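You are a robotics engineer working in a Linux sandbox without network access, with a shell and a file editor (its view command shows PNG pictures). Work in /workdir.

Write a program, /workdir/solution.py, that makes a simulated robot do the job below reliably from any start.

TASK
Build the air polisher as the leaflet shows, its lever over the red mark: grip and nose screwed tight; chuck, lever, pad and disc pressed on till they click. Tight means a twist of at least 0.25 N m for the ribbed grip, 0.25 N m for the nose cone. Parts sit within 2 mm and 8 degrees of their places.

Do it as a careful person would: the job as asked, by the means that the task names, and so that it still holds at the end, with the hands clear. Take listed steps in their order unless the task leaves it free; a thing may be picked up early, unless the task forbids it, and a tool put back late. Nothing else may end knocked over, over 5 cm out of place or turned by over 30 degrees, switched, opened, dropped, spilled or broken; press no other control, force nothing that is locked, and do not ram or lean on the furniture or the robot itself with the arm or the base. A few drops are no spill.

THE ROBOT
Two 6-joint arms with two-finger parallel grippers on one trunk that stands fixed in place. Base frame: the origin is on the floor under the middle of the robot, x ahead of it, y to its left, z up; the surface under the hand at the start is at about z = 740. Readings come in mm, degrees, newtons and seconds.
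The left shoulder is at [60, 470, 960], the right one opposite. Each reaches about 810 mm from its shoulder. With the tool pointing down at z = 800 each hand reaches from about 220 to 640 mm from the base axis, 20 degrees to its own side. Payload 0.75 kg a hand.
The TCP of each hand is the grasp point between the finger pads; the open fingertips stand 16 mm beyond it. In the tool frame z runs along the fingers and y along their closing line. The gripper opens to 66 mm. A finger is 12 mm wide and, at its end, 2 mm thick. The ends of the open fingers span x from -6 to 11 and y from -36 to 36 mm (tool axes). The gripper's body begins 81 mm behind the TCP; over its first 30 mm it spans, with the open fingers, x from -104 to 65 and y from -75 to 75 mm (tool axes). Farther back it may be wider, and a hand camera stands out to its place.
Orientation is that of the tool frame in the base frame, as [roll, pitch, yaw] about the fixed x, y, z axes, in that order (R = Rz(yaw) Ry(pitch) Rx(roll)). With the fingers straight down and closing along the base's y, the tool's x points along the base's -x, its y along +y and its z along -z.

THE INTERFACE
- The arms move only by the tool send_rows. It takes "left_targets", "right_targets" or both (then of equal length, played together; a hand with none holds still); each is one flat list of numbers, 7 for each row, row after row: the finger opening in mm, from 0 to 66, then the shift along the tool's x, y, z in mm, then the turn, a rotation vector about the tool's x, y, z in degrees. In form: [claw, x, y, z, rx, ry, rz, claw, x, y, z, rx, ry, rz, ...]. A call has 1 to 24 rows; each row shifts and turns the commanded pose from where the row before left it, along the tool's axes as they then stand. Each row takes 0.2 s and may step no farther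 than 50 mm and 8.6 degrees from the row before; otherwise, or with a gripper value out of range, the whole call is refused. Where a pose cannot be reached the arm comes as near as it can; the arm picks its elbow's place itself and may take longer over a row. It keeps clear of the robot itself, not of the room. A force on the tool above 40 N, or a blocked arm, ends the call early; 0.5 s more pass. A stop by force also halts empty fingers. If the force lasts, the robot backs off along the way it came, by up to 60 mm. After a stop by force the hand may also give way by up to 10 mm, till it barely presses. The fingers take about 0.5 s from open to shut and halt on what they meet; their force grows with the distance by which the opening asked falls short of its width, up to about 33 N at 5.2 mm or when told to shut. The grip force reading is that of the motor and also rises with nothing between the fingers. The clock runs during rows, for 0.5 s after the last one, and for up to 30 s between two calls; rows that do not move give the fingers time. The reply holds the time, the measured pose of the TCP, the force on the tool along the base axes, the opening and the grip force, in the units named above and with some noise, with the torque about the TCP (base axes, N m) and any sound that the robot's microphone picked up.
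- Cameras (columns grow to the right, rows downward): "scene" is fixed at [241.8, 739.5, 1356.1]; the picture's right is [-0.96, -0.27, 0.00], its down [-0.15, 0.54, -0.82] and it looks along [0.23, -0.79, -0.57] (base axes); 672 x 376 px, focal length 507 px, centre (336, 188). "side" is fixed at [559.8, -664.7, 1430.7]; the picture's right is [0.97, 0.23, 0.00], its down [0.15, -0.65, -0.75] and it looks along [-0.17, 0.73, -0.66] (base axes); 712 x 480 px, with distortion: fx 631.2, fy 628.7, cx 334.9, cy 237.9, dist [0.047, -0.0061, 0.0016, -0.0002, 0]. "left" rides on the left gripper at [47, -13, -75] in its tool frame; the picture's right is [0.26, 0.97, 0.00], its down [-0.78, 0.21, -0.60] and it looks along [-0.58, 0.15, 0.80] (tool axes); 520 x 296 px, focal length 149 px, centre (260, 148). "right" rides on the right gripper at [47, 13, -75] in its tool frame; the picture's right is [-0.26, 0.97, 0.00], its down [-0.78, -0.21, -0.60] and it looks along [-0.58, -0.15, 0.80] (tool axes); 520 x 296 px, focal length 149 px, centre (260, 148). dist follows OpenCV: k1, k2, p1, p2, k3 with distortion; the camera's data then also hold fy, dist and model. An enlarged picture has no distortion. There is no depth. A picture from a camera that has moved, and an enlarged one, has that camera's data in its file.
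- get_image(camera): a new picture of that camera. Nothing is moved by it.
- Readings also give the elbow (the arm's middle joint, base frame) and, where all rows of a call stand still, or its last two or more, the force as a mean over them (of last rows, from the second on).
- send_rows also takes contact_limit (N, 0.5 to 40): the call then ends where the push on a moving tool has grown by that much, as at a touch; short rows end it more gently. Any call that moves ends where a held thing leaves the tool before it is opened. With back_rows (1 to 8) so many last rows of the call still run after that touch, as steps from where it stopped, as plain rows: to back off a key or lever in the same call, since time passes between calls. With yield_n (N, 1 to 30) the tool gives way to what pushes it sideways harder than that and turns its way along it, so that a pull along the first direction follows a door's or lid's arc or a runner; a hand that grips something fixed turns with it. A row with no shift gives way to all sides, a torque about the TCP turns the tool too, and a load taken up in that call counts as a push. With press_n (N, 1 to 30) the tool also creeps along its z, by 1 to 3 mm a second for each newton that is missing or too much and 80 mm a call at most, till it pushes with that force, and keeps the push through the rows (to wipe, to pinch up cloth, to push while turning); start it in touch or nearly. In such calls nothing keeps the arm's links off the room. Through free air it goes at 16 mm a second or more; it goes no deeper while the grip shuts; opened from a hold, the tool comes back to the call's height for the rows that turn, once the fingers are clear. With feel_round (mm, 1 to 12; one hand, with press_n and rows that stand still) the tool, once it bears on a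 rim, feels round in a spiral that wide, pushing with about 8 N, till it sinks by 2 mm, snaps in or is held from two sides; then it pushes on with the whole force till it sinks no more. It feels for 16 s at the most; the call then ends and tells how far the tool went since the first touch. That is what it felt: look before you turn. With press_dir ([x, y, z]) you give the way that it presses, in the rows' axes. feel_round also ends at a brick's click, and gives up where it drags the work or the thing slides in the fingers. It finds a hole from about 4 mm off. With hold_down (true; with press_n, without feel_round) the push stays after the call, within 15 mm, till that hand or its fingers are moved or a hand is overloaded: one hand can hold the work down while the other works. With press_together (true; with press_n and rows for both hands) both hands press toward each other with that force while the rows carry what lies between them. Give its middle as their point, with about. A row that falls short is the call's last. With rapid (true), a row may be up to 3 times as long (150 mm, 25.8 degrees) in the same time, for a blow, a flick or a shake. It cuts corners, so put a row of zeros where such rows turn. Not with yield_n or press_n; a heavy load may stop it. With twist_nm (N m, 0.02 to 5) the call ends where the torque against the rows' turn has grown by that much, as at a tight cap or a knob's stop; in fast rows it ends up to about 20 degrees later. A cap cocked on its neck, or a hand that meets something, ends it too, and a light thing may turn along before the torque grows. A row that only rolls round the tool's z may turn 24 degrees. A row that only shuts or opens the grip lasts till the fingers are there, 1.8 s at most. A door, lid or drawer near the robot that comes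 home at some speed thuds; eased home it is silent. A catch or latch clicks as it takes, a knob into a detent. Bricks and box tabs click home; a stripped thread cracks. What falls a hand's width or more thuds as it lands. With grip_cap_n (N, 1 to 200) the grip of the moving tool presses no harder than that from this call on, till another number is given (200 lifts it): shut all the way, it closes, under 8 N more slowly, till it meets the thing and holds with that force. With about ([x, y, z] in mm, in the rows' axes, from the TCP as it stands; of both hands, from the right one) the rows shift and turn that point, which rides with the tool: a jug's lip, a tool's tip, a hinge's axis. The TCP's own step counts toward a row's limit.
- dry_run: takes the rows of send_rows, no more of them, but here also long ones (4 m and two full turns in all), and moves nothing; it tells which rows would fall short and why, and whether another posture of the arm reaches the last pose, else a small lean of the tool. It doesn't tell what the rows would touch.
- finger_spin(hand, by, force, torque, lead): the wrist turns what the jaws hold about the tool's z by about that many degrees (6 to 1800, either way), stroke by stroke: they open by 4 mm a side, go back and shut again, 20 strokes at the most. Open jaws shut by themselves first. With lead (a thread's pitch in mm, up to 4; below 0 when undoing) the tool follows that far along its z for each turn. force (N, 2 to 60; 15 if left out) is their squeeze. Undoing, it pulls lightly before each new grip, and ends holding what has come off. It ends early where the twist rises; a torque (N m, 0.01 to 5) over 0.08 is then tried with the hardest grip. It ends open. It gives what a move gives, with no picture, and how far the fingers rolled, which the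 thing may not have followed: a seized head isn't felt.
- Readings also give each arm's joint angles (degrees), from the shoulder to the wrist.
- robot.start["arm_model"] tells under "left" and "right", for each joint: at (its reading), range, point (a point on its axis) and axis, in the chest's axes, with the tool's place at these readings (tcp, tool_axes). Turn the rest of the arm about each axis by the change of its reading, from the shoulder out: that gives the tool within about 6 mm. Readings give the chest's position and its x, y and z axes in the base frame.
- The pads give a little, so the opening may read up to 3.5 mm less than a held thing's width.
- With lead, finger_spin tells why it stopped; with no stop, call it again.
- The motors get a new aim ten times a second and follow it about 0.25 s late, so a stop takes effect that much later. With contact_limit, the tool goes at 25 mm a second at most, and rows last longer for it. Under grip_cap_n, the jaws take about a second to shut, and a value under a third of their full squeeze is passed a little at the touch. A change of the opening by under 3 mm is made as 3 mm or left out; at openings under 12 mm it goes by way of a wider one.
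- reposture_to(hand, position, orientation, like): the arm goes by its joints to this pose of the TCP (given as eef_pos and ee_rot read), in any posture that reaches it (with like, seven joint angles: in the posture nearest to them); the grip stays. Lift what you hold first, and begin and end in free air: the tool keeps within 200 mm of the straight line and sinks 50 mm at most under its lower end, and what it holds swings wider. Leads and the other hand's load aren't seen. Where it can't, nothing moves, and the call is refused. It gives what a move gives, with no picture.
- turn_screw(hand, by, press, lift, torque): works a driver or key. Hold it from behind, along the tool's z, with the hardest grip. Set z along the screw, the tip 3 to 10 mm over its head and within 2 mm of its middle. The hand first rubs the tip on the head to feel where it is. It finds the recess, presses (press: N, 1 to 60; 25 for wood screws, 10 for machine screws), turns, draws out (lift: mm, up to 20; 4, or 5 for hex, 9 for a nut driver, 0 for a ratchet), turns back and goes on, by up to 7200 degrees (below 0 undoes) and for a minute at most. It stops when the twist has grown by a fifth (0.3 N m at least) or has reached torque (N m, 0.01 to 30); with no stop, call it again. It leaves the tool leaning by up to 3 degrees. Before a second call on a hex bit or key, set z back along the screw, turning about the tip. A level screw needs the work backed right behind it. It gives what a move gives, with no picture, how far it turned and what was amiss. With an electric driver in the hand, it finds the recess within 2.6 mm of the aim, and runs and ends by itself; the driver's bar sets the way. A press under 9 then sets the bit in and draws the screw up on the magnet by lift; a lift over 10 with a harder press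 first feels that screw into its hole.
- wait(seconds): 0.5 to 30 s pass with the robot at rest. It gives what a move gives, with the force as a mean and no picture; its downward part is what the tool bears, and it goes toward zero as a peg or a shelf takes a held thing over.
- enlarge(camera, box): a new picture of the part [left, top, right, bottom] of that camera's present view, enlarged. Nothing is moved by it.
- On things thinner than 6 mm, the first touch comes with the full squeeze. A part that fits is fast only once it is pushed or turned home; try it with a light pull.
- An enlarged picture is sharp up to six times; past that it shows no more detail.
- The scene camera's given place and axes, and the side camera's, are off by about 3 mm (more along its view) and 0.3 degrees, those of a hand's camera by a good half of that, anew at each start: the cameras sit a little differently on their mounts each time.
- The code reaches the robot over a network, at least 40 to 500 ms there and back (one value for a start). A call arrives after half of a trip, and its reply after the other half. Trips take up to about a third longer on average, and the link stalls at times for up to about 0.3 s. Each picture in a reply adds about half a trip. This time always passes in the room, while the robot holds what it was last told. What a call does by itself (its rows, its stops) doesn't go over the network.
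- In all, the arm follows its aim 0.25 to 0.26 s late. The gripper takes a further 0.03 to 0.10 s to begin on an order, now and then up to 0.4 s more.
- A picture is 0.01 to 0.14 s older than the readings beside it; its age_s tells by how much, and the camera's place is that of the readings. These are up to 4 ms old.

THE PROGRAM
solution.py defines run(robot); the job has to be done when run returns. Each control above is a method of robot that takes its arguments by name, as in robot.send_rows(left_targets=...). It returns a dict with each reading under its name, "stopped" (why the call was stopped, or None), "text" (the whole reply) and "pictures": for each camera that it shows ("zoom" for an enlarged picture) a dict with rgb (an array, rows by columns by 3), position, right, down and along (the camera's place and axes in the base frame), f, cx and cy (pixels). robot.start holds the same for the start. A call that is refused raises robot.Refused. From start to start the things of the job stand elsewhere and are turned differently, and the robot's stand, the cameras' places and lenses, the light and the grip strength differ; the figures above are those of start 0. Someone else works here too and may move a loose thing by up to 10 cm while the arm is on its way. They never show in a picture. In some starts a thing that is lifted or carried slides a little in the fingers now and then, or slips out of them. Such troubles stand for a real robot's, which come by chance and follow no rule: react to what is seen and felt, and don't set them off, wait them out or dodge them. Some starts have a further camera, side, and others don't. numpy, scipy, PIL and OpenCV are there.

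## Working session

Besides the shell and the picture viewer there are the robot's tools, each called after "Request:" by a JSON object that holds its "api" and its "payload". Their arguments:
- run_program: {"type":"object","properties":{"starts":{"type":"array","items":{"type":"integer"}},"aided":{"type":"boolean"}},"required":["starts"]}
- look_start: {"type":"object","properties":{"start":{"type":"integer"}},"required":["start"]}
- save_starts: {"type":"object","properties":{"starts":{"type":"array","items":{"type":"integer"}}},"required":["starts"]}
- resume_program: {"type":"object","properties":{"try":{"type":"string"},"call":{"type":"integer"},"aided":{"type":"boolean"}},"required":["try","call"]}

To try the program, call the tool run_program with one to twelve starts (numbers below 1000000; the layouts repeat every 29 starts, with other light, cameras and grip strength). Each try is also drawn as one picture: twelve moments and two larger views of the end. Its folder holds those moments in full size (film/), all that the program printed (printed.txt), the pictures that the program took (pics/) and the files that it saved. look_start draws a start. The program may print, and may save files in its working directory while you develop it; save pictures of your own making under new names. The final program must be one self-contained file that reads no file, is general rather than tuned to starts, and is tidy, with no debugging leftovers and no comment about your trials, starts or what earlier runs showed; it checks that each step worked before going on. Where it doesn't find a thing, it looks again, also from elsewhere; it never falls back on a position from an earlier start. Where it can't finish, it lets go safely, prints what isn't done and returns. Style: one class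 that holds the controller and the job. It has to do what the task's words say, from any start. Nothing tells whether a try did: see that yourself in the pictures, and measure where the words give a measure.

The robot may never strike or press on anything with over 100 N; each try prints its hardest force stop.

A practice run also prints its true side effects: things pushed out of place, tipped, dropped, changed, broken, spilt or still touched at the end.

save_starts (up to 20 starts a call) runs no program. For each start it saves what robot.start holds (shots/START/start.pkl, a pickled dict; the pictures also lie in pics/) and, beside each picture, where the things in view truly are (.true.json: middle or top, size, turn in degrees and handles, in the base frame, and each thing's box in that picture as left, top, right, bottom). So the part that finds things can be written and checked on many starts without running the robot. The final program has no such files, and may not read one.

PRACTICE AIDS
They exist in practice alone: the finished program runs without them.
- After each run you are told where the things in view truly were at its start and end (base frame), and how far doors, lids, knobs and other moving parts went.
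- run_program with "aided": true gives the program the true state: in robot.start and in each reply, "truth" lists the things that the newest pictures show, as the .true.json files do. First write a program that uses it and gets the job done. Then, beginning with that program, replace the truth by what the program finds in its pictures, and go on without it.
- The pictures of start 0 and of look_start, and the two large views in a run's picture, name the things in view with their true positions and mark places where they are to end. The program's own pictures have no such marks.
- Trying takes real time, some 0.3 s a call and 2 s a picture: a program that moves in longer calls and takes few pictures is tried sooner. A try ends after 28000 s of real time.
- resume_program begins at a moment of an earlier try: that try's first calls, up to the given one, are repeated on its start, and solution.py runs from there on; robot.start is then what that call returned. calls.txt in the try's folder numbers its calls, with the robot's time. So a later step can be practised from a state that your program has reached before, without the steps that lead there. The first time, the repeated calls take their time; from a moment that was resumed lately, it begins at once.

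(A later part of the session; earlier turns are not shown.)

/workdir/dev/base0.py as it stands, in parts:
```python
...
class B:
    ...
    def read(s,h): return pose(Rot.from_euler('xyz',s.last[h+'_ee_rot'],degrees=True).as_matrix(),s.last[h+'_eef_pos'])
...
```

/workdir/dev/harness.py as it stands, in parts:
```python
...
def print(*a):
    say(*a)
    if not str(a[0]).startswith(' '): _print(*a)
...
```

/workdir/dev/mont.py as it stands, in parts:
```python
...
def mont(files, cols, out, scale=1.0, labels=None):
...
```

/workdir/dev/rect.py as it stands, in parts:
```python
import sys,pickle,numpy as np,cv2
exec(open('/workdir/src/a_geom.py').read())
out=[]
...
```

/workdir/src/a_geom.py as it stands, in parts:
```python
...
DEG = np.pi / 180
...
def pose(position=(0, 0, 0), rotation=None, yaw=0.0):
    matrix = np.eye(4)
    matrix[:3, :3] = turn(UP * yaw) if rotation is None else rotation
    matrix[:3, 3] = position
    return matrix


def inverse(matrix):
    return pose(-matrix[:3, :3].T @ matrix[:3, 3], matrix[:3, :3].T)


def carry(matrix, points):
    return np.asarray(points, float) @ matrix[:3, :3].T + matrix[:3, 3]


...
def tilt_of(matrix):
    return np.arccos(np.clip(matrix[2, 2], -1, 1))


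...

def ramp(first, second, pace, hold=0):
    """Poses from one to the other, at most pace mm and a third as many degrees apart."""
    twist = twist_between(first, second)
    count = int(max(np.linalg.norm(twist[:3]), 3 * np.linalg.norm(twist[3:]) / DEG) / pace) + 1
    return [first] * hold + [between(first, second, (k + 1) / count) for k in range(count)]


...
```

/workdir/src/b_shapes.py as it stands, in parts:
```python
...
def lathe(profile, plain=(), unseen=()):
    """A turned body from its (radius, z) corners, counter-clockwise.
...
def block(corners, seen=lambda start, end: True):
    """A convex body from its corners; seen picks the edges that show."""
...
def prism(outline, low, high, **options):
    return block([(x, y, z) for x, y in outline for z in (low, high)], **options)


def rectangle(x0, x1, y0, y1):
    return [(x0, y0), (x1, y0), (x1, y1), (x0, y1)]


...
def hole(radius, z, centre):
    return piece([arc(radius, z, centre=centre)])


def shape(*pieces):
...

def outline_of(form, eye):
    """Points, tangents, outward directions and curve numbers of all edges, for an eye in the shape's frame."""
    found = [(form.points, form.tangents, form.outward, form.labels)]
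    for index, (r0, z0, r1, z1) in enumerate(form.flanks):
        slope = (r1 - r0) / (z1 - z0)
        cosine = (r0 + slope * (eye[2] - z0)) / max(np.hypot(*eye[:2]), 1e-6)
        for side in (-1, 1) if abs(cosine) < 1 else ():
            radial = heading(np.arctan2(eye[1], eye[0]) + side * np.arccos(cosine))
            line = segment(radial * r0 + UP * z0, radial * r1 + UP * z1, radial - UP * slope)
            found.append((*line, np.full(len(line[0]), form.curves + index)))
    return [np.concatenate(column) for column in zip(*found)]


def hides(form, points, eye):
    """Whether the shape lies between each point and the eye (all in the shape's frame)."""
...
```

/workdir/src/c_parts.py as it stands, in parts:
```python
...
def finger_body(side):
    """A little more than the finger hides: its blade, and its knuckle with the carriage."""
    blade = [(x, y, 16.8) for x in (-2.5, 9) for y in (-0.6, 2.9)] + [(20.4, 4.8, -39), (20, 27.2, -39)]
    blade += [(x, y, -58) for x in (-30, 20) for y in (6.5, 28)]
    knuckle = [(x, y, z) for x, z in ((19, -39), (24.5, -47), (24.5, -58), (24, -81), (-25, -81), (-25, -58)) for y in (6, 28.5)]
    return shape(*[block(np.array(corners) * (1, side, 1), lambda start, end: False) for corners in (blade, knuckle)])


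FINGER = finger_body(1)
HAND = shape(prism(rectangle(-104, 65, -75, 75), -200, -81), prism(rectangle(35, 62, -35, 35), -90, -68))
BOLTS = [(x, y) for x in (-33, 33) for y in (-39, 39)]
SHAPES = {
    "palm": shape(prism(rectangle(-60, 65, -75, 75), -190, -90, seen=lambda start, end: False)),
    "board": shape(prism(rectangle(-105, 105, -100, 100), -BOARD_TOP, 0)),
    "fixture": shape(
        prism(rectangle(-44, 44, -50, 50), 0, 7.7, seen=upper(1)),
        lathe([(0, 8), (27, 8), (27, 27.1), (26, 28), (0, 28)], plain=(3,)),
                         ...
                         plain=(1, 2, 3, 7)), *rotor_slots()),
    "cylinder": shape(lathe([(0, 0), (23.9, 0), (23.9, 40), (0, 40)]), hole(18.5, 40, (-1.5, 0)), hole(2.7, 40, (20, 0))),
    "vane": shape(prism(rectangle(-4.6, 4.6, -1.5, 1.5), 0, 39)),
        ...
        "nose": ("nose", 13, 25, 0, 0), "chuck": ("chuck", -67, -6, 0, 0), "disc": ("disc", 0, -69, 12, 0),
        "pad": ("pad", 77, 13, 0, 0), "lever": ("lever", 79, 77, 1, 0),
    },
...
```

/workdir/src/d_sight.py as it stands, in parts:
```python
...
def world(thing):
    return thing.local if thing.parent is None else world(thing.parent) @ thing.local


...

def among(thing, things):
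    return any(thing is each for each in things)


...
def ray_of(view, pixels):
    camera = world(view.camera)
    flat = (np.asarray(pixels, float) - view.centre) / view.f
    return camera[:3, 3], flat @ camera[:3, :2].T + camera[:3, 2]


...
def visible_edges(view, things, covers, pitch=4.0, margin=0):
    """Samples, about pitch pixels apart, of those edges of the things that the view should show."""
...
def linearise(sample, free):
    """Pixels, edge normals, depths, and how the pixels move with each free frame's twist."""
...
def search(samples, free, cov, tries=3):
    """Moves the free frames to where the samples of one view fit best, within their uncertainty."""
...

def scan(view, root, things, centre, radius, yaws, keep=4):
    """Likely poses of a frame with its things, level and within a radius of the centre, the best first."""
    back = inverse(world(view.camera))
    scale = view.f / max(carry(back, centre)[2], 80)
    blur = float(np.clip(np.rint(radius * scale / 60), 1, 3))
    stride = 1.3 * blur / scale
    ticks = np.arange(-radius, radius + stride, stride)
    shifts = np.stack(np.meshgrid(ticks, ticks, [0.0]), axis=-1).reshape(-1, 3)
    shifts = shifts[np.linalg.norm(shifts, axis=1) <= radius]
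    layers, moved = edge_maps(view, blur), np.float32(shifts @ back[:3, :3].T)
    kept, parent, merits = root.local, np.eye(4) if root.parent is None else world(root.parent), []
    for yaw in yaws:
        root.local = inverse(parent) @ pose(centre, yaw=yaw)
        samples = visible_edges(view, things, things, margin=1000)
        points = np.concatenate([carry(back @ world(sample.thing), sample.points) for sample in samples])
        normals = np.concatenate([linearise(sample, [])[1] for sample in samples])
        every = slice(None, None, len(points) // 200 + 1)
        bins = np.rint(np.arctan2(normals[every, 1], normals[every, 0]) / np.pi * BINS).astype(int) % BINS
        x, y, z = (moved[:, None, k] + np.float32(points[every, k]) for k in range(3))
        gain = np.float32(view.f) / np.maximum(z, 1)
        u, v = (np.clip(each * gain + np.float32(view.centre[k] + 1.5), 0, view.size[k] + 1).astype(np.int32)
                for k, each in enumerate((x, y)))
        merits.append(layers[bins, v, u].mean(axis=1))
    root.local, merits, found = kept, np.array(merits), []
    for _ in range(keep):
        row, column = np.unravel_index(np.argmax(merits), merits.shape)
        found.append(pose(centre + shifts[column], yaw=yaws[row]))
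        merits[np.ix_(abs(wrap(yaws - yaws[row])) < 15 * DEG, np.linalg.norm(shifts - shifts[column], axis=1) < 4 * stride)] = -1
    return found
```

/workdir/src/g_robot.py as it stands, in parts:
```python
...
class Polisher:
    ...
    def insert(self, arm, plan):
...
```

```bash
cd /workdir; cat > dev/top.py <<'E'
import sys, pickle, numpy as np, cv2, re, glob
sys.path.insert(0,'dev'); from mont import mont
ns={}; exec(''.join(open('src/'+f).read() for f in ('a_geom.py','b_shapes.py','c_parts.py')),ns); globals().update(ns)
ims=[];lab=[]
for s in sys.argv[1:]:
    L=open(f'runs/{s}/log.txt').read().split('\n'); ns=[]
    for i,l in enumerate(L):
        if l.startswith('  red') or l.startswith('== upper plate'):
            c=[int(m.group(1)) for k in L[max(0,i-7):i] for m in [re.search(r"fit #(\d+) \['left'\]",k)] if m]
            if c: ns.append(c[-1])
    for n in ns[:5]:
        r=pickle.load(open(f'runs/{s}/ov/{n:04d}.pkl','rb')); P=r['things']['rotor'][1]
        g=(np.arange(280)-140)/7; X,Y=np.meshgrid(g,-g); c=carry(inverse(r['camera'])@P,np.dstack([X,Y,0*X+39.3]))
        u=np.float32(c[...,:2]/c[...,2:]*r['f']+r['centre']); im=cv2.remap(np.ascontiguousarray(r['rgb'][...,::-1]),u[...,0],u[...,1],cv2.INTER_CUBIC)
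        im=np.clip((im/255.)**.7*255,0,255).astype(np.uint8)
        for rad in (6,15,17): cv2.circle(im,(140,140),rad*7,(0,255,0),1)
        ims.append(im); lab.append(f'{s[4:]} {n}')
mont(ims,5,'dev/m1.png',1,lab)
E
python dev/top.py 030_start12 030_start5 030_start8
```

```text
(no output)
```

View /workdir/dev/m1.png

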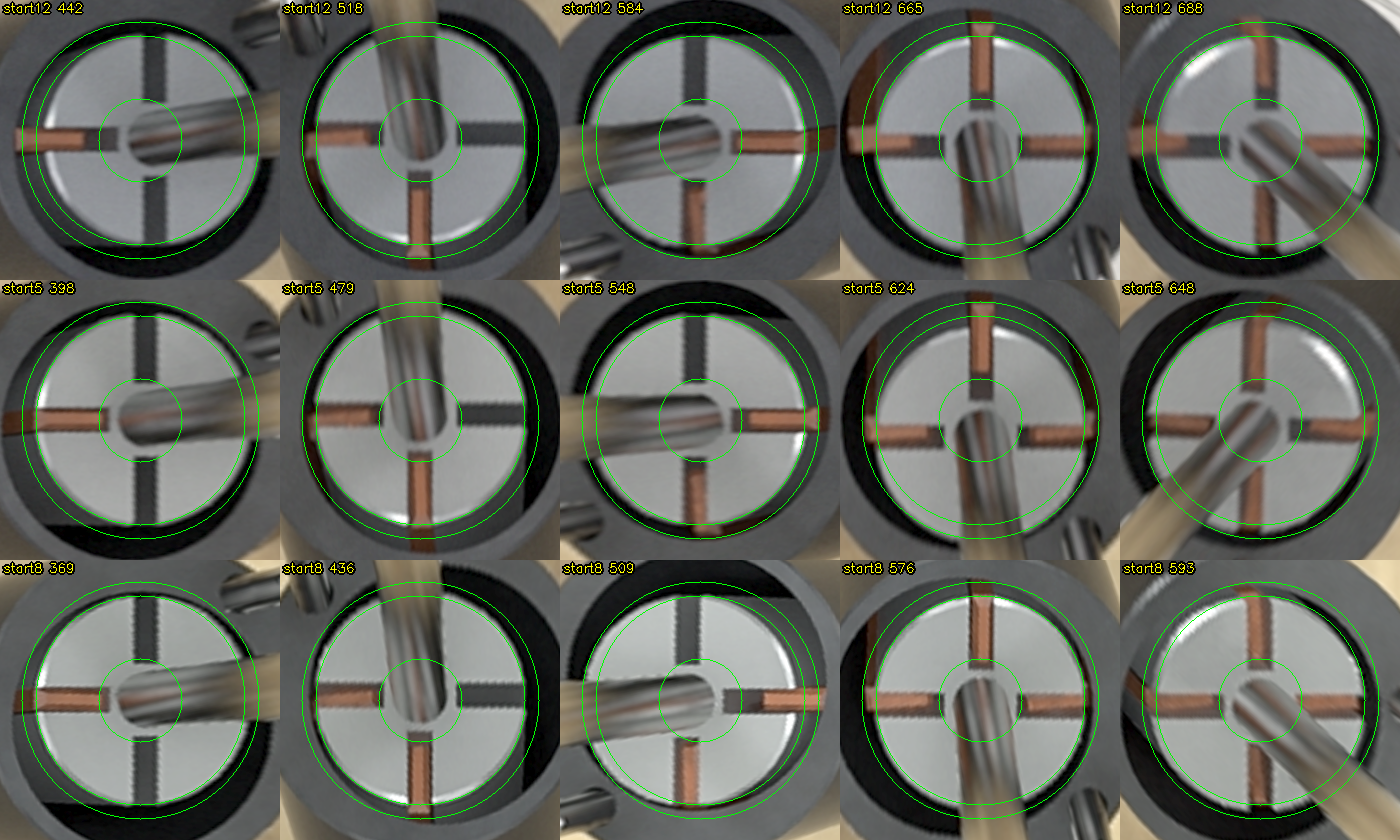

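```bash
cd /workdir; cp -r src dev/old/src_030; python - <<'E'
import re
def sub(f, a, b, n=1):
    s=open(f).read(); assert s.count(a)>=1, (f,a); open(f,'w').write(s.replace(a,b) if n==0 else s.replace(a,b,n))
f='src/a_geom.py'
sub(f,'''def ramp(''','''def eased(count):
    """Shares of a way that is begun and ended gently."""
    shares = np.arange(1, count + 1) / count
    return shares * shares * (3 - 2 * shares)


def ramp(''')
f='src/b_shapes.py'
sub(f,'''def outline_of(''','''def gaps_to(form, points):
    """About how far each point is from the convex bodies of a shape; negative inside."""
    return np.min([(points @ planes[:, :3].T + planes[:, 3]).max(axis=1) for planes in form.hulls], axis=0)


def middle_of(form):
    return (form.points.min(axis=0) + form.points.max(axis=0)) / 2


def resting_poses(form, flat):
    """The poses in which a shape can lie still, with its middle over the origin of the floor."""
    middle = middle_of(form)
    hull = ConvexHull(form.points[:, ::2].round(1))
    turns = [(side * np.pi / 2, 0, 0) for side in (-1, 1) if flat]
    for (x, z, _), ends in zip(hull.equations, hull.points[hull.simplices]):
        reach = (ends - middle[::2]) @ (z, -x)
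        if reach.min() < 2 and reach.max() > -2 and np.ptp(reach) > 2.5 and (flat or x > -0.01):
            turns.append((0, np.arctan2(x, -z), 0))
    return [pose((*(-rotation @ middle)[:2], -(form.points @ rotation[2]).min()), rotation) for rotation in map(turn, turns)]


def outline_of(''')
f='src/c_parts.py'
sub(f,'''block(np.array(corners) * (1, side, 1), lambda start, end: False) for''','''block(np.array(corners) * (1, side, 1)) for''')
sub(f,'''HAND = shape(prism(rectangle(-104, 65, -75, 75), -200, -81), prism(rectangle(35, 62, -35, 35), -90, -68))
''','''HAND = shape(prism(rectangle(-33, 33, -75, 75), -100, -74), prism(rectangle(-34, 32, -33, 33), -225, -100),
             prism(rectangle(-104, -30, -27, 27), -138, -96), prism(rectangle(30, 63, -27, 27), -98, -68))
LATTICE = np.mgrid[-100:65:12, -72:75:12, -220:-68:12].reshape(3, -1).T
HAND_POINTS = np.concatenate([HAND.points[::15], LATTICE[gaps_to(HAND, LATTICE) < 0]])
''')
sub(f,'''    "palm": shape(prism(rectangle(-60, 65, -75, 75), -190, -90, seen=lambda start, end: False)),
''','')
sub(f,'''    "fixture": shape(''','''    "stand": shape(lathe([(6, 0), (11, 0), (11, 12), (6, 12)])),
    "fixture": shape(''')
sub(f,'''shape(lathe([(0, 0), (23.9, 0), (23.9, 40), (0, 40)]), hole(18.5, 40, (-1.5, 0)), hole(2.7, 40, (20, 0))),''','''shape(lathe([(17, 0), (23.9, 0), (23.9, 40), (17, 40)], plain=(0, 3)),
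                      hole(18.5, 40, (-1.5, 0)), hole(2.7, 40, (20, 0))),''')
sub(f,'''"lever": ("lever", 79, 77, 1, 0),''','''"lever": ("lever", 79, 77, 1, 0), "stand": ("stand", 0, -69, 0, 0),''')
f='src/d_sight.py'
sub(f,'''def scan(view, root, things, centre, radius, yaws, keep=4):
    """Likely poses of a frame with its things, level and within a radius of the centre, the best first."""''','''def blank_out(view, things, covers, height):
    """Wipes from a view the edges of known things, and all that the covers hide of a level plane."""
    pixels = np.stack(np.meshgrid(*(np.arange(0, size, 2) for size in view.size)), axis=-1)
    eye, rays = ray_of(view, pixels.reshape(-1, 2))
    floor = eye + rays * (height - eye[2]) / np.minimum(rays[:, 2:], -0.05)
    backs = [inverse(world(cover)) for cover in covers]
    mask = np.any([hides(cover.form, carry(back, floor), carry(back, eye)) for cover, back in zip(covers, backs)], axis=0)
    mask = cv2.resize(np.uint8(mask).reshape(pixels.shape[:2]), tuple(view.size.tolist()), interpolation=cv2.INTER_NEAREST)
    for sample in visible_edges(view, things, covers, pitch=1.0):
        mask[tuple(np.rint(linearise(sample, [])[0]).astype(int).T[::-1])] = 1
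    mask = cv2.dilate(mask, np.ones((5, 5), np.uint8)) > 0
    view.tensor[mask], view.gx[mask], view.gy[mask], view.maps = 0, 0, 0, {}


def scan(view, root, things, centre, radius, yaws, keep=4, rest=np.eye(4)):
    """Likely poses of a frame with its things, in a resting pose within a radius of the centre, the best first."""''')
sub(f,'''inverse(parent) @ pose(centre, yaw=yaw)''','''inverse(parent) @ pose(centre, yaw=yaw) @ rest''')
sub(f,'''found.append(pose(centre + shifts[column], yaw=yaws[row]))''','''found.append(pose(centre + shifts[column], yaw=yaws[row]) @ rest)''')
sub(f,'''def among(''','''def middle(thing):
    return carry(world(thing), middle_of(thing.form))


def top_of(thing):
    return carry(world(thing), thing.form.points)[:, 2].max()


def among(''')
sub('src/b_shapes.py','''    middle = middle_of(form)
''','''    centre = middle_of(form)
''')
sub('src/b_shapes.py','ends - middle[::2]','ends - centre[::2]')
sub('src/b_shapes.py','-rotation @ middle)','-rotation @ centre)')
E
cat > src/f_plan.py <<'E'
# ---------------------------------------------------------------- the steps of the leaflet

TIP = np.array([3.5, 0, 12.5])
PAD = np.array([2.5, 0, 7.0])
HEEL = np.array([7.2, 0, 16.0])
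CORNERS = np.array([(x, y, 16.0) for x in (-0.7, 7.2) for y in (-0.5, 0.5)])
AXIS, PIN_HOLE = (0, 0, 0), (20, 0, 0)
PIN_TOP, SHAFT_TOP = ("pin", (0, 0, 70)), ("rotor", (0, 0, 91))


def step(name, width, spot, held_at, base, seat, mates, **options):
    """One part's way into the polisher.

    The jaws take it by width, with their spot at its point held_at. It ends at seat on the part base.
    On the way each mate, (its point, another part, that part's point), has to meet. The options:
    keyed     its turn matters
    flat      the jaws have to close along its y
    higher    other points to hold it at, where the hand lacks room
    spare     height and width (along its x) of a hold from which it can be passed to the other hand
    squeeze   the cap on the grip of a soft part
    aside     from where it comes down beside the assembly
    let_go    how high over its seat it is released
    within    how well it has to be centred
    screwed   it has to be turned till tight
    pressed   it has to click: where the fingertips push on it, and how far apart
    """
    usual = dict(keyed=False, flat=False, higher=[], spare=(held_at[2], width), squeeze=None, aside=None, let_go=0.7,
                 within=1.6, screwed=False, pressed=None)
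    return SimpleNamespace(name=name, width=width, spot=spot, held_at=np.array(held_at, float), base=base,
                           seat=seat if np.ndim(seat) == 2 else pose(seat), mates=mates, **{**usual, **options})


def vane_step(index):
    slot = pose(yaw=index * np.pi / 2)
    return step(f"vane {index + 1}", 3, TIP, (-3.4, 0, 36), "rotor", slot @ pose((-10.2, 0, 0)),
                [(AXIS, "rotor", carry(slot, (-11.5, 0, 40)))],
                keyed=True, flat=True, spare=(10, 9.2), aside=(-10, 0, 0), let_go=13, within=2.5)


STEPS = {each.name: each for each in [
    step("tail", 47.8, TIP, (0, 0, 23), "fixture", (0, 0, 32), [((0, 0, -22), "fixture", (0, 0, 28))], keyed=True),
    step("lower bearing", 22, TIP, (0, 0, 10), "tail", (0, 0, 27), [(AXIS, "tail", (0, 0, 31))], spare=(4, 22)),
    step("ring", 56.4, TIP, (0, 0, 6.6), "tail", (0, 0, 15), [(AXIS, "tail", (0, 0, 31))]),
    step("pin", 5, PAD, (0, 0, 48), "tail", (20, 0, 17), [(AXIS, "tail", (20, 0, 31))], higher=[(0, 0, 60)], spare=(18, 5)),
    step("lower plate", 47.8, TIP, (0, 0, 6.6), "tail", (0, 0, 31),
         [(PIN_HOLE, *PIN_TOP), (AXIS, "lower bearing", (0, 0, 12))], keyed=True),
    step("rotor", 8, PAD, (0, 0, 66), "tail", (0, 0, 39), [((0, 0, -11), "lower bearing", (0, 0, 12))], spare=(22, 29.8)),
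    step("cylinder", 47.8, PAD, (0, 0, 30), "tail", (0, 0, 39), [(PIN_HOLE, *PIN_TOP), ((-0.7, 0, 0), "rotor", (0, 0, 40))],
         keyed=True, spare=(13, 47.8), within=2.0),
    *map(vane_step, range(4)),
    step("upper plate", 47.8, TIP, (0, 0, 6.6), "tail", (0, 0, 79), [(PIN_HOLE, *PIN_TOP)], keyed=True),
    step("upper bearing", 22, TIP, (0, 0, 10), "tail", (0, 0, 79), [(AXIS, *SHAFT_TOP), (AXIS, "upper plate", (0, 0, 8))],
         spare=(4, 22), let_go=4),
    step("spacer", 16, TIP, (0, 0, 11), "tail", (0, 0, 91), [(AXIS, *SHAFT_TOP)], spare=(4, 16), let_go=2),
    step("grip", 56.4, PAD, (0, 0, 65), "tail", (0, 0, 23), [(AXIS, "upper plate", (0, 0, 8))],
         spare=(30, 56.4), let_go=4.5, screwed=True),
    step("nose", 56.4, TIP, (0, 0, 19), "tail", (0, 0, 88), [((0, 0, 5), "spacer", (0, 0, 16)), (AXIS, "grip", (0, 0, 76))],
         spare=(16, 56.4), let_go=4.5, screwed=True),
    step("lever", 12, PAD, (-3, 0, 35), "fixture", (-36, 0, 47), [((0, 0, -12), "tail", (-36, 0, 15))],
         keyed=True, flat=True, higher=[(-5.2, 0, 48), (-7.5, 0, 61)], spare=(8, 4), aside=(-10, 0, 0), let_go=1.2, within=2.5,
         pressed=((-8.8, 0, 68.7), 4)),
    step("chuck", 19.8, PAD, (0, 0, 22), "tail", (0, 0, 119), [(AXIS, *SHAFT_TOP)],
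         spare=(6, 18), let_go=1.2, within=2.0, pressed=((0, 0, 27), 11)),
    step("pad", 46, TIP, (0, 0, 17), "chuck", (0, 0, 27), [((0, 0, -12), "chuck", (0, 0, 27))],
         squeeze=5, let_go=1.2, pressed=((0, 0, 20), 16)),
    step("disc", 50.8, TIP, (0, 0, 6), "pad", (0, 0, 20), [((0, 0, -5), "pad", (0, 0, 20))],
         spare=(4, 50.8), let_go=1.2, pressed=((0, 0, 8), 16)),
]}


E
python - <<'E'
import glob
exec(''.join(open(f).read() for f in sorted(glob.glob('/workdir/src/[a-f]_*.py'))))
for k,f in SHAPES.items():
    if k not in('board','fixture','stand'): print(k,[(round(tilt_of(r)/DEG),round(r[2,3],1)) for r in resting_poses(f,k in('vane','lever'))])
print(len(HAND_POINTS))
E
```

```text
tail [(54, np.float64(22.6)), (180, np.float64(31.2)), (90, np.float64(27.9)), (106, np.float64(30.9)), (0, np.float64(22.0))]
ring [(0, np.float64(-0.0)), (90, np.float64(28.2)), (180, np.float64(8.0))]Traceback (most recent call last):
  File "<stdin>", line 4, in <module>
  File "<string>", line 241, in resting_poses
  File "scipy/spatial/_qhull.pyx", line 2492, in scipy.spatial._qhull.ConvexHull.__init__
  File "scipy/spatial/_qhull.pyx", line 356, in scipy.spatial._qhull._Qhull.__init__
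scipy.spatial._qhull.QhullError: QH6154 Qhull precision error: Initial simplex is flat (facet 1 is coplanar with the interior point)

While executing:  | qhull i Qt
Options selected for Qhull 2020.2.r 2020/08/31:
  run-id 491772745  incidence  Qtriangulate  _pre-merge  _zero-centrum
  _max-width  3  Error-roundoff 4.8e-14  _one-merge 2.4e-13
  _near-inside 1.2e-12  Visible-distance 9.5e-14  U-max-coplanar 9.5e-14
  Width-outside 1.9e-13  _wide-facet 5.7e-13  _maxoutside 2.9e-13

The input to qhull appears to be less than 2 dimensional, or a
computation has overflowed.

Qhull could not construct a clearly convex simplex from points:
- p1(v3):   1.4    70
- p0(v2):   1.5    70
- p7(v1):  -1.5    70

The center point is coplanar with a facet, or a vertex is coplanar
with a neighboring facet.  The maximum round off error for
computing distances is 4.8e-14.  The center point, facets and distances
to the center point are as follows:

center point   0.4667       70

facet p0 p7 distance=    0
facet p1 p7 distance=    0
facet p1 p0 distance=    0

These points either have a maximum or minimum x-coordinate, or
they maximize the determinant for k coordinates.  Trial points
are first selected from points that maximize a coordinate.

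The min and max coordinates for each dimension are:
  0:      -1.5       1.5  difference=    3
  1:        70        70  difference=    0

If the input should be full dimensional, you have several options that
may determine an initial simplex:
  - use 'QJ'  to joggle the input and make it full dimensional
  - use 'QbB' to scale the points to the unit cube
  - use 'QR0' to randomly rotate the input for different maximum points
  - use 'Qs'  to search all points for the initial simplex
  - use 'En'  to specify a maximum roundoff error less than 4.8e-14.
  - trace execution with 'T3' to see the determinant for each point.

If the input is lower dimensional:
  - use 'QJ' to joggle the input and make it full dimensional
  - use 'Qbk:0Bk:0' to delete coordinate k from the input.  You should
    pick the coordinate with the least range.  The hull will have the
    correct topology.
  - determine the flat containing the points, rotate the points
    into a coordinate plane, and delete the other coordinates.
  - add one or more points to make the input full dimensional.
```

```bash
cd /workdir && ls -la . src dev && wc -l src/*.py && cat mk.sh && cat src/a_geom.py src/b_shapes.py
```

```text
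.:
total 136
drwxr-xr-x  9 agent agent  4096 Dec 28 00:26 .
drwxr-xr-x 22 root  root   4096 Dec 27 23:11 ..
drwxr-xr-x  2 agent agent  4096 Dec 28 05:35 __pycache__
drwxr-xr-x  3 agent agent  4096 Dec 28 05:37 dev
-rwxr-xr-x  1 agent agent   344 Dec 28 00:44 mk.sh
-rwxr-xr-x  1 agent agent   215 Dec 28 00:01 ov.sh
drwxr-xr-x  2 agent agent  4096 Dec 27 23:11 pics
drwxr-xr-x 56 agent agent  4096 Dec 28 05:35 runs
drwxr-xr-x 22 agent agent  4096 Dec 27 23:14 shots
-rw-r--r--  1 agent agent 90672 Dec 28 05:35 solution.py
drwxr-xr-x  2 agent agent  4096 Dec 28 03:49 src
drwxr-xr-x  3 agent agent  4096 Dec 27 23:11 start0

dev:
total 6348
drwxr-xr-x 3 agent agent    4096 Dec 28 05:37 .
drwxr-xr-x 9 agent agent    4096 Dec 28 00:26 ..
-rw-r--r-- 1 agent agent  132395 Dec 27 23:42 armdata.pkl
-rw-r--r-- 1 agent agent    2309 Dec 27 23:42 armfit.py
-rw-r--r-- 1 agent agent    2262 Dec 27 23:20 base0.py
-rw-r--r-- 1 agent agent    5908 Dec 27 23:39 bundle.py
-rw-r--r-- 1 agent agent     568 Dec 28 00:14 c1.py
-rw-r--r-- 1 agent agent     516 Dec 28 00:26 c2.py
-rw-r--r-- 1 agent agent     764 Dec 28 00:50 c3.py
-rw-r--r-- 1 agent agent     255 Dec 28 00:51 c4.py
-rw-r--r-- 1 agent agent     617 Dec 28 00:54 c5.py
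-rw-r--r-- 1 agent agent     431 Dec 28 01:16 c6.py
-rw-r--r-- 1 agent agent    8602 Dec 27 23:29 cams.pkl
-rw-r--r-- 1 agent agent   11146 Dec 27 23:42 cams2.pkl
-rw-r--r-- 1 agent agent    1375 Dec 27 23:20 e1.py
-rw-r--r-- 1 agent agent    1362 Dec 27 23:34 e2.py
-rw-r--r-- 1 agent agent    1776 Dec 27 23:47 e3.py
-rw-r--r-- 1 agent agent    1883 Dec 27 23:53 e4.py
-rw-r--r-- 1 agent agent     991 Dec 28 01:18 e5.py
-rw-r--r-- 1 agent agent    1462 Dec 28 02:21 e6.py
-rw-r--r-- 1 agent agent    1552 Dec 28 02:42 e7.py
-rw-r--r-- 1 agent agent     771 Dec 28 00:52 e8.py
-rw-r--r-- 1 agent agent    1817 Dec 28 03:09 e9.py
-rw-r--r-- 1 agent agent    1979 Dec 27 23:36 fing.py
-rw-r--r-- 1 agent agent    3610 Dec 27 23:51 fing2.py
-rw-r--r-- 1 agent agent     392 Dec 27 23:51 fingX.pkl
-rw-r--r-- 1 agent agent    3362 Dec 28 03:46 fix.pkl
-rw-r--r-- 1 agent agent    1305 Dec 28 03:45 fix.py
-rw-r--r-- 1 agent agent     595 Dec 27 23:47 fr.py
-rw-r--r-- 1 agent agent     661 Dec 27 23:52 fr2.py
-rw-r--r-- 1 agent agent     630 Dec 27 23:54 fr3.py
-rw-r--r-- 1 agent agent    1253 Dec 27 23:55 fr4.py
-rw-r--r-- 1 agent agent    1099 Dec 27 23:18 fx.py
-rw-r--r-- 1 agent agent    1165 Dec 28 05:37 hand.py
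-rw-r--r-- 1 agent agent    4825 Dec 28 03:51 harness.py
-rw-r--r-- 1 agent agent    1594 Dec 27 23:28 lay.py
-rw-r--r-- 1 agent agent 3420436 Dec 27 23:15 leaf.png
-rw-r--r-- 1 agent agent     873 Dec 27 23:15 leaf.py
-rwxr-xr-x 1 agent agent     329 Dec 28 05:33 lg.sh
-rw-r--r-- 1 agent agent     797 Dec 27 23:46 lib.py
-rw-r--r-- 1 agent agent 1615161 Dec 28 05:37 m1.png
-rw-r--r-- 1 agent agent 1060261 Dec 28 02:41 m2.png
-rw-r--r-- 1 agent agent    2505 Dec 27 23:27 meas.py
-rw-r--r-- 1 agent agent     911 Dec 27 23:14 mont.py
drwxr-xr-x 5 agent agent    4096 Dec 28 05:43 old
-rw-r--r-- 1 agent agent    1242 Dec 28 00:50 plot.py
-rw-r--r-- 1 agent agent    1536 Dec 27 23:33 prof.py
-rw-r--r-- 1 agent agent   34614 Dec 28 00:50 q17.pkl
-rw-r--r-- 1 agent agent    2165 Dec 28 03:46 reach.py
-rw-r--r-- 1 agent agent    1162 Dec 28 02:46 rect.py
-rw-r--r-- 1 agent agent    1143 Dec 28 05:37 top.py
-rw-r--r-- 1 agent agent    1515 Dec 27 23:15 tr.py
-rw-r--r-- 1 agent agent     479 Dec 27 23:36 v1.py
-rw-r--r-- 1 agent agent    1728 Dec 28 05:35 x1.py

src:
total 112
drwxr-xr-x 2 agent agent  4096 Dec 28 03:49 .
drwxr-xr-x 9 agent agent  4096 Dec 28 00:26 ..
-rw-r--r-- 1 agent agent  4212 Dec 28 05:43 a_geom.py
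-rw-r--r-- 1 agent agent  7537 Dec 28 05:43 b_shapes.py
-rw-r--r-- 1 agent agent  5704 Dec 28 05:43 c_parts.py
-rw-r--r-- 1 agent agent 14443 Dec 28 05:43 d_sight.py
-rw-r--r-- 1 agent agent  1879 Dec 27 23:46 e_chain.py
-rw-r--r-- 1 agent agent  4402 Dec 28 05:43 f_plan.py
-rw-r--r-- 1 agent agent 49293 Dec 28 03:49 g_robot.py
  134 src/a_geom.py
  158 src/b_shapes.py
   96 src/c_parts.py
  278 src/d_sight.py
   40 src/e_chain.py
   70 src/f_plan.py
  898 src/g_robot.py
 1674 total
#!/bin/bash
# mk.sh UNTIL [RESUME-snapshot] [extra file]
cd /workdir
cat src/[a-g]_*.py dev/harness.py > solution.py
echo "UNTIL='$1'; RESUME='${2:+/workdir/$2}'" >> solution.py
[ -n "$3" ] && cat $3 >> solution.py
python -m py_compile solution.py
[ -n "$2" ] && python -c "
import pickle; print('call',pickle.load(open('$2','rb'))[0])"
exit 0
"""Builds the air polisher with two soft arms.

Every part has an edge model. The models are fitted to the camera pictures, which gives the true
places of hands and parts; the arms are then steered by those places, not by their own readings.
Units are mm, N and radians, unless a name or a comment says degrees.
"""
from itertools import product
from types import SimpleNamespace

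import cv2
import numpy as np
from scipy.spatial import ConvexHull
from scipy.spatial.transform import Rotation

DEG = np.pi / 180
UP = np.array([0.0, 0.0, 1.0])


# ---------------------------------------------------------------- poses

def turn(vector):
    return cv2.Rodrigues(np.asarray(vector, float))[0]


def turn_of(matrix):
    return Rotation.from_matrix(matrix[:3, :3]).as_rotvec()


def square(axes):
    """The rotation nearest to rounded axes."""
    left, _, right = np.linalg.svd(np.asarray(axes, float))
    return left @ right


def pose(position=(0, 0, 0), rotation=None, yaw=0.0):
    matrix = np.eye(4)
    matrix[:3, :3] = turn(UP * yaw) if rotation is None else rotation
    matrix[:3, 3] = position
    return matrix


def inverse(matrix):
    return pose(-matrix[:3, :3].T @ matrix[:3, 3], matrix[:3, :3].T)


def carry(matrix, points):
    return np.asarray(points, float) @ matrix[:3, :3].T + matrix[:3, 3]


def step_of(twist):
    return pose(twist[:3], turn(twist[3:]))


def twist_between(first, second):
    """The shift and turn that lead from one pose to the other, along the axes of the first."""
    relative = inverse(first) @ second
    return np.concatenate([relative[:3, 3], turn_of(relative)])


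def shifted(matrix, shift):
    return pose(matrix[:3, 3] + shift, matrix[:3, :3])


def yaw_of(matrix):
    return np.arctan2(matrix[1, 0] - matrix[0, 1], matrix[0, 0] + matrix[1, 1])


def azimuth_of(tool):
    return np.arctan2(tool[1, 2], tool[0, 2])


def tilt_of(matrix):
    return np.arccos(np.clip(matrix[2, 2], -1, 1))


def wrap(angle, period=2 * np.pi):
    return (angle + period / 2) % period - period / 2


def heading(angle):
    return np.array([np.cos(angle), np.sin(angle), 0.0])


def leaning(azimuth, lean):
    """Tool axes with a level closing line and the fingers leaning out toward the azimuth."""
    along = heading(azimuth) * np.sin(lean) - UP * np.cos(lean)
    closing = heading(azimuth + np.pi / 2)
    return np.stack([np.cross(closing, along), closing, along], axis=1)


def spread(shift, angle, about=None):
    """A pose covariance from standard deviations in mm and degrees, about a pose within the thing."""
    sigma = np.concatenate([np.broadcast_to(shift, 3), np.broadcast_to(angle, 3) * DEG])
    about = np.eye(4) if about is None else about
    axes = about[:3, :3]
    root = np.block([[axes, np.cross(about[:3, 3], axes.T).T], [np.zeros((3, 3)), axes]]) * np.maximum(sigma, 1e-4)
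    return root @ root.T


def between(first, second, share):
    rotation = first[:3, :3] @ turn(share * turn_of(first[:3, :3].T @ second[:3, :3]))
    return pose(first[:3, 3] + share * (second[:3, 3] - first[:3, 3]), rotation)


def eased(count):
    """Shares of a way that is begun and ended gently."""
    shares = np.arange(1, count + 1) / count
    return shares * shares * (3 - 2 * shares)


def ramp(first, second, pace, hold=0):
    """Poses from one to the other, at most pace mm and a third as many degrees apart."""
    twist = twist_between(first, second)
    count = int(max(np.linalg.norm(twist[:3]), 3 * np.linalg.norm(twist[3:]) / DEG) / pace) + 1
    return [first] * hold + [between(first, second, (k + 1) / count) for k in range(count)]


def picture_pose(picture):
    return pose(picture["position"], square(np.transpose([picture["right"], picture["down"], picture["along"]])))


def read_pose(reply, hand):
    return pose(reply[hand + "_eef_pos"], Rotation.from_euler("xyz", reply[hand + "_ee_rot"], degrees=True).as_matrix())


def distance_to(point, start, end):
    share = np.clip((point - start) @ (end - start) / max((end - start) @ (end - start), 1e-9), 0, 1)
    return np.linalg.norm(start + share * (end - start) - point)


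def unit(vectors):
    return vectors / np.maximum(np.linalg.norm(vectors, axis=-1, keepdims=True), 1e-9)


# ---------------------------------------------------------------- shapes

SPACING = 0.6


def piece(curves=(), flanks=(), bands=(), hulls=()):
    """Curves and flanks are looked for in pictures; bands and hulls hide what lies behind them."""
    return SimpleNamespace(curves=list(curves), flanks=list(flanks), bands=list(bands), hulls=list(hulls))


def arc(radius, z, outward=(0, 1), centre=(0, 0)):
    angle = np.linspace(0, 2 * np.pi, int(2 * np.pi * radius / SPACING), endpoint=False)
    radial = np.stack([np.cos(angle), np.sin(angle), 0 * angle], axis=1)
    return radial * radius + (*centre, z), np.cross(UP, radial), radial * outward[0] + UP * outward[1]


def segment(start, end, outward):
    start, end = np.asarray(start, float), np.asarray(end, float)
    count = max(2, int(np.linalg.norm(end - start) / SPACING))
    points = start + np.outer((np.arange(count) + 0.5) / count, end - start)
    return points, np.tile(unit(end - start), (count, 1)), np.tile(unit(np.asarray(outward, float)), (count, 1))


def lathe(profile, plain=(), unseen=()):
    """A turned body from its (radius, z) corners, counter-clockwise.

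    Corners listed in plain show no edge, and neither do the outlines that begin at those in unseen.
    """
    corners = np.array(profile, float)
    ahead = np.roll(corners, -1, axis=0)
    normals = unit((ahead - corners)[:, ::-1] * (1, -1))
    made = piece()
    for index, (corner, following) in enumerate(zip(corners, ahead)):
        if corner[0] > 0 and index not in plain:
            made.curves.append(arc(*corner, outward=unit(normals[index] + normals[index - 1])))
        if corner[0] > 0 or following[0] > 0:
            made.bands.append((*corner, *following))
        if normals[index, 0] > 0.5 and following[1] - corner[1] > 2 and index not in unseen:
            made.flanks.append((*corner, *following))
    return made


def block(corners, seen=lambda start, end: True):
    """A convex body from its corners; seen picks the edges that show."""
    hull = ConvexHull(np.array(corners, float))
    made = piece(hulls=[np.unique(hull.equations.round(6), axis=0)])
    for face, neighbours in enumerate(hull.neighbors):
        for slot, other in enumerate(neighbours):
            normals = hull.equations[[face, other], :3]
            start, end = hull.points[np.delete(hull.simplices[face], slot)]
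            if other > face and normals[0] @ normals[1] < 0.9 and seen(start, end):
                made.curves.append(segment(start, end, normals.sum(axis=0)))
    return made


def prism(outline, low, high, **options):
    return block([(x, y, z) for x, y in outline for z in (low, high)], **options)


def rectangle(x0, x1, y0, y1):
    return [(x0, y0), (x1, y0), (x1, y1), (x0, y1)]


def hexagon(flats, centre=(0, 0), start=0.0):
    return [centre + heading(start + k * np.pi / 3)[:2] * flats / np.sqrt(3) for k in range(6)]


def mark(outline, z, closed=True):
    """Lines drawn on a face that looks up."""
    pairs = list(zip(outline, [*outline[1:], outline[0]]))[:None if closed else -1]
    return piece([segment((*start, z), (*end, z), UP) for start, end in pairs])


def hole(radius, z, centre):
    return piece([arc(radius, z, centre=centre)])


def shape(*pieces):
    curves = [curve for each in pieces for curve in each.curves]
    columns = [np.concatenate([np.zeros((0, 3))] + [curve[k] for curve in curves]) for k in range(3)]
    return SimpleNamespace(
        points=columns[0], tangents=columns[1], outward=columns[2],
        labels=np.repeat(np.arange(len(curves)), [len(curve[0]) for curve in curves]), curves=len(curves),
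        flanks=[flank for each in pieces for flank in each.flanks],
        bands=np.array([band for each in pieces for band in each.bands]).reshape(-1, 4),
        hulls=[hull for each in pieces for hull in each.hulls])


def squashed(form, share):
    """A soft shape between the jaws: narrower along its y."""
    return SimpleNamespace(**{**vars(form), "points": form.points * (1, share, 1), "bands": form.bands * (share, 1, share, 1),
                              "flanks": [flank for flank in form.flanks if flank[0] < 10]})


def gaps_to(form, points):
    """About how far each point is from the convex bodies of a shape; negative inside."""
    return np.min([(points @ planes[:, :3].T + planes[:, 3]).max(axis=1) for planes in form.hulls], axis=0)


def middle_of(form):
    return (form.points.min(axis=0) + form.points.max(axis=0)) / 2


def resting_poses(form, flat):
    """The poses in which a shape can lie still, with its middle over the origin of the floor."""
    centre = middle_of(form)
    hull = ConvexHull(form.points[:, ::2].round(1))
    turns = [(side * np.pi / 2, 0, 0) for side in (-1, 1) if flat]
    for (x, z, _), ends in zip(hull.equations, hull.points[hull.simplices]):
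        reach = (ends - centre[::2]) @ (z, -x)
        if reach.min() < 2 and reach.max() > -2 and np.ptp(reach) > 2.5 and (flat or x > -0.01):
            turns.append((0, np.arctan2(x, -z), 0))
    return [pose((*(-rotation @ centre)[:2], -(form.points @ rotation[2]).min()), rotation) for rotation in map(turn, turns)]


def outline_of(form, eye):
    """Points, tangents, outward directions and curve numbers of all edges, for an eye in the shape's frame."""
    found = [(form.points, form.tangents, form.outward, form.labels)]
    for index, (r0, z0, r1, z1) in enumerate(form.flanks):
        slope = (r1 - r0) / (z1 - z0)
        cosine = (r0 + slope * (eye[2] - z0)) / max(np.hypot(*eye[:2]), 1e-6)
        for side in (-1, 1) if abs(cosine) < 1 else ():
            radial = heading(np.arctan2(eye[1], eye[0]) + side * np.arccos(cosine))
            line = segment(radial * r0 + UP * z0, radial * r1 + UP * z1, radial - UP * slope)
            found.append((*line, np.full(len(line[0]), form.curves + index)))
    return [np.concatenate(column) for column in zip(*found)]


def hides(form, points, eye):
    """Whether the shape lies between each point and the eye (all in the shape's frame)."""
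    rays = eye - points
    hidden = np.zeros(len(points), bool)
    with np.errstate(all="ignore"):
        for planes in form.hulls:
            rate = rays @ planes[:, :3].T
            reach = -(points @ planes[:, :3].T + planes[:, 3]) / rate
            enter = np.where(rate < 0, reach, 0).max(axis=1)
            hidden |= np.maximum(enter, 0) < np.minimum(np.where(rate >= 0, reach, 1).min(axis=1), 1)
        if len(form.bands):
            flat = (rays[:, :2] ** 2).sum(axis=1)
            lead = (rays[:, :2] * points[:, :2]).sum(axis=1)
            square = (points[:, :2] ** 2).sum(axis=1)
            near = np.flatnonzero(square - lead ** 2 / flat < form.bands[:, 0].max() ** 2)
            flat, lead, square, z, climb = (each[near, None] for each in (flat, lead, square, points[:, 2], rays[:, 2]))
            r0, z0, r1, z1 = form.bands.T
            slope = (r1 - r0) / np.where(z1 == z0, 1, z1 - z0)
            radius = r0 + slope * (z - z0)
            a, b, c = flat - (slope * climb) ** 2, lead - radius * slope * climb, square - radius ** 2
            t = (z0 - z) / climb
            span = np.sqrt(square + 2 * t * lead + t * t * flat)
            hit = (z1 == z0) & (t > 0) & (t < 1) & ((span - r0) * (span - r1) <= 0)
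            for sign in (-1, 1):
                t = (-b + sign * np.sqrt(b * b - a * c)) / a
                hit |= (z1 != z0) & (t > 0) & (t < 1) & ((z + t * climb - z0) * (z + t * climb - z1) <= 0)
            hidden[near] |= hit.any(axis=1)
    return hidden
```

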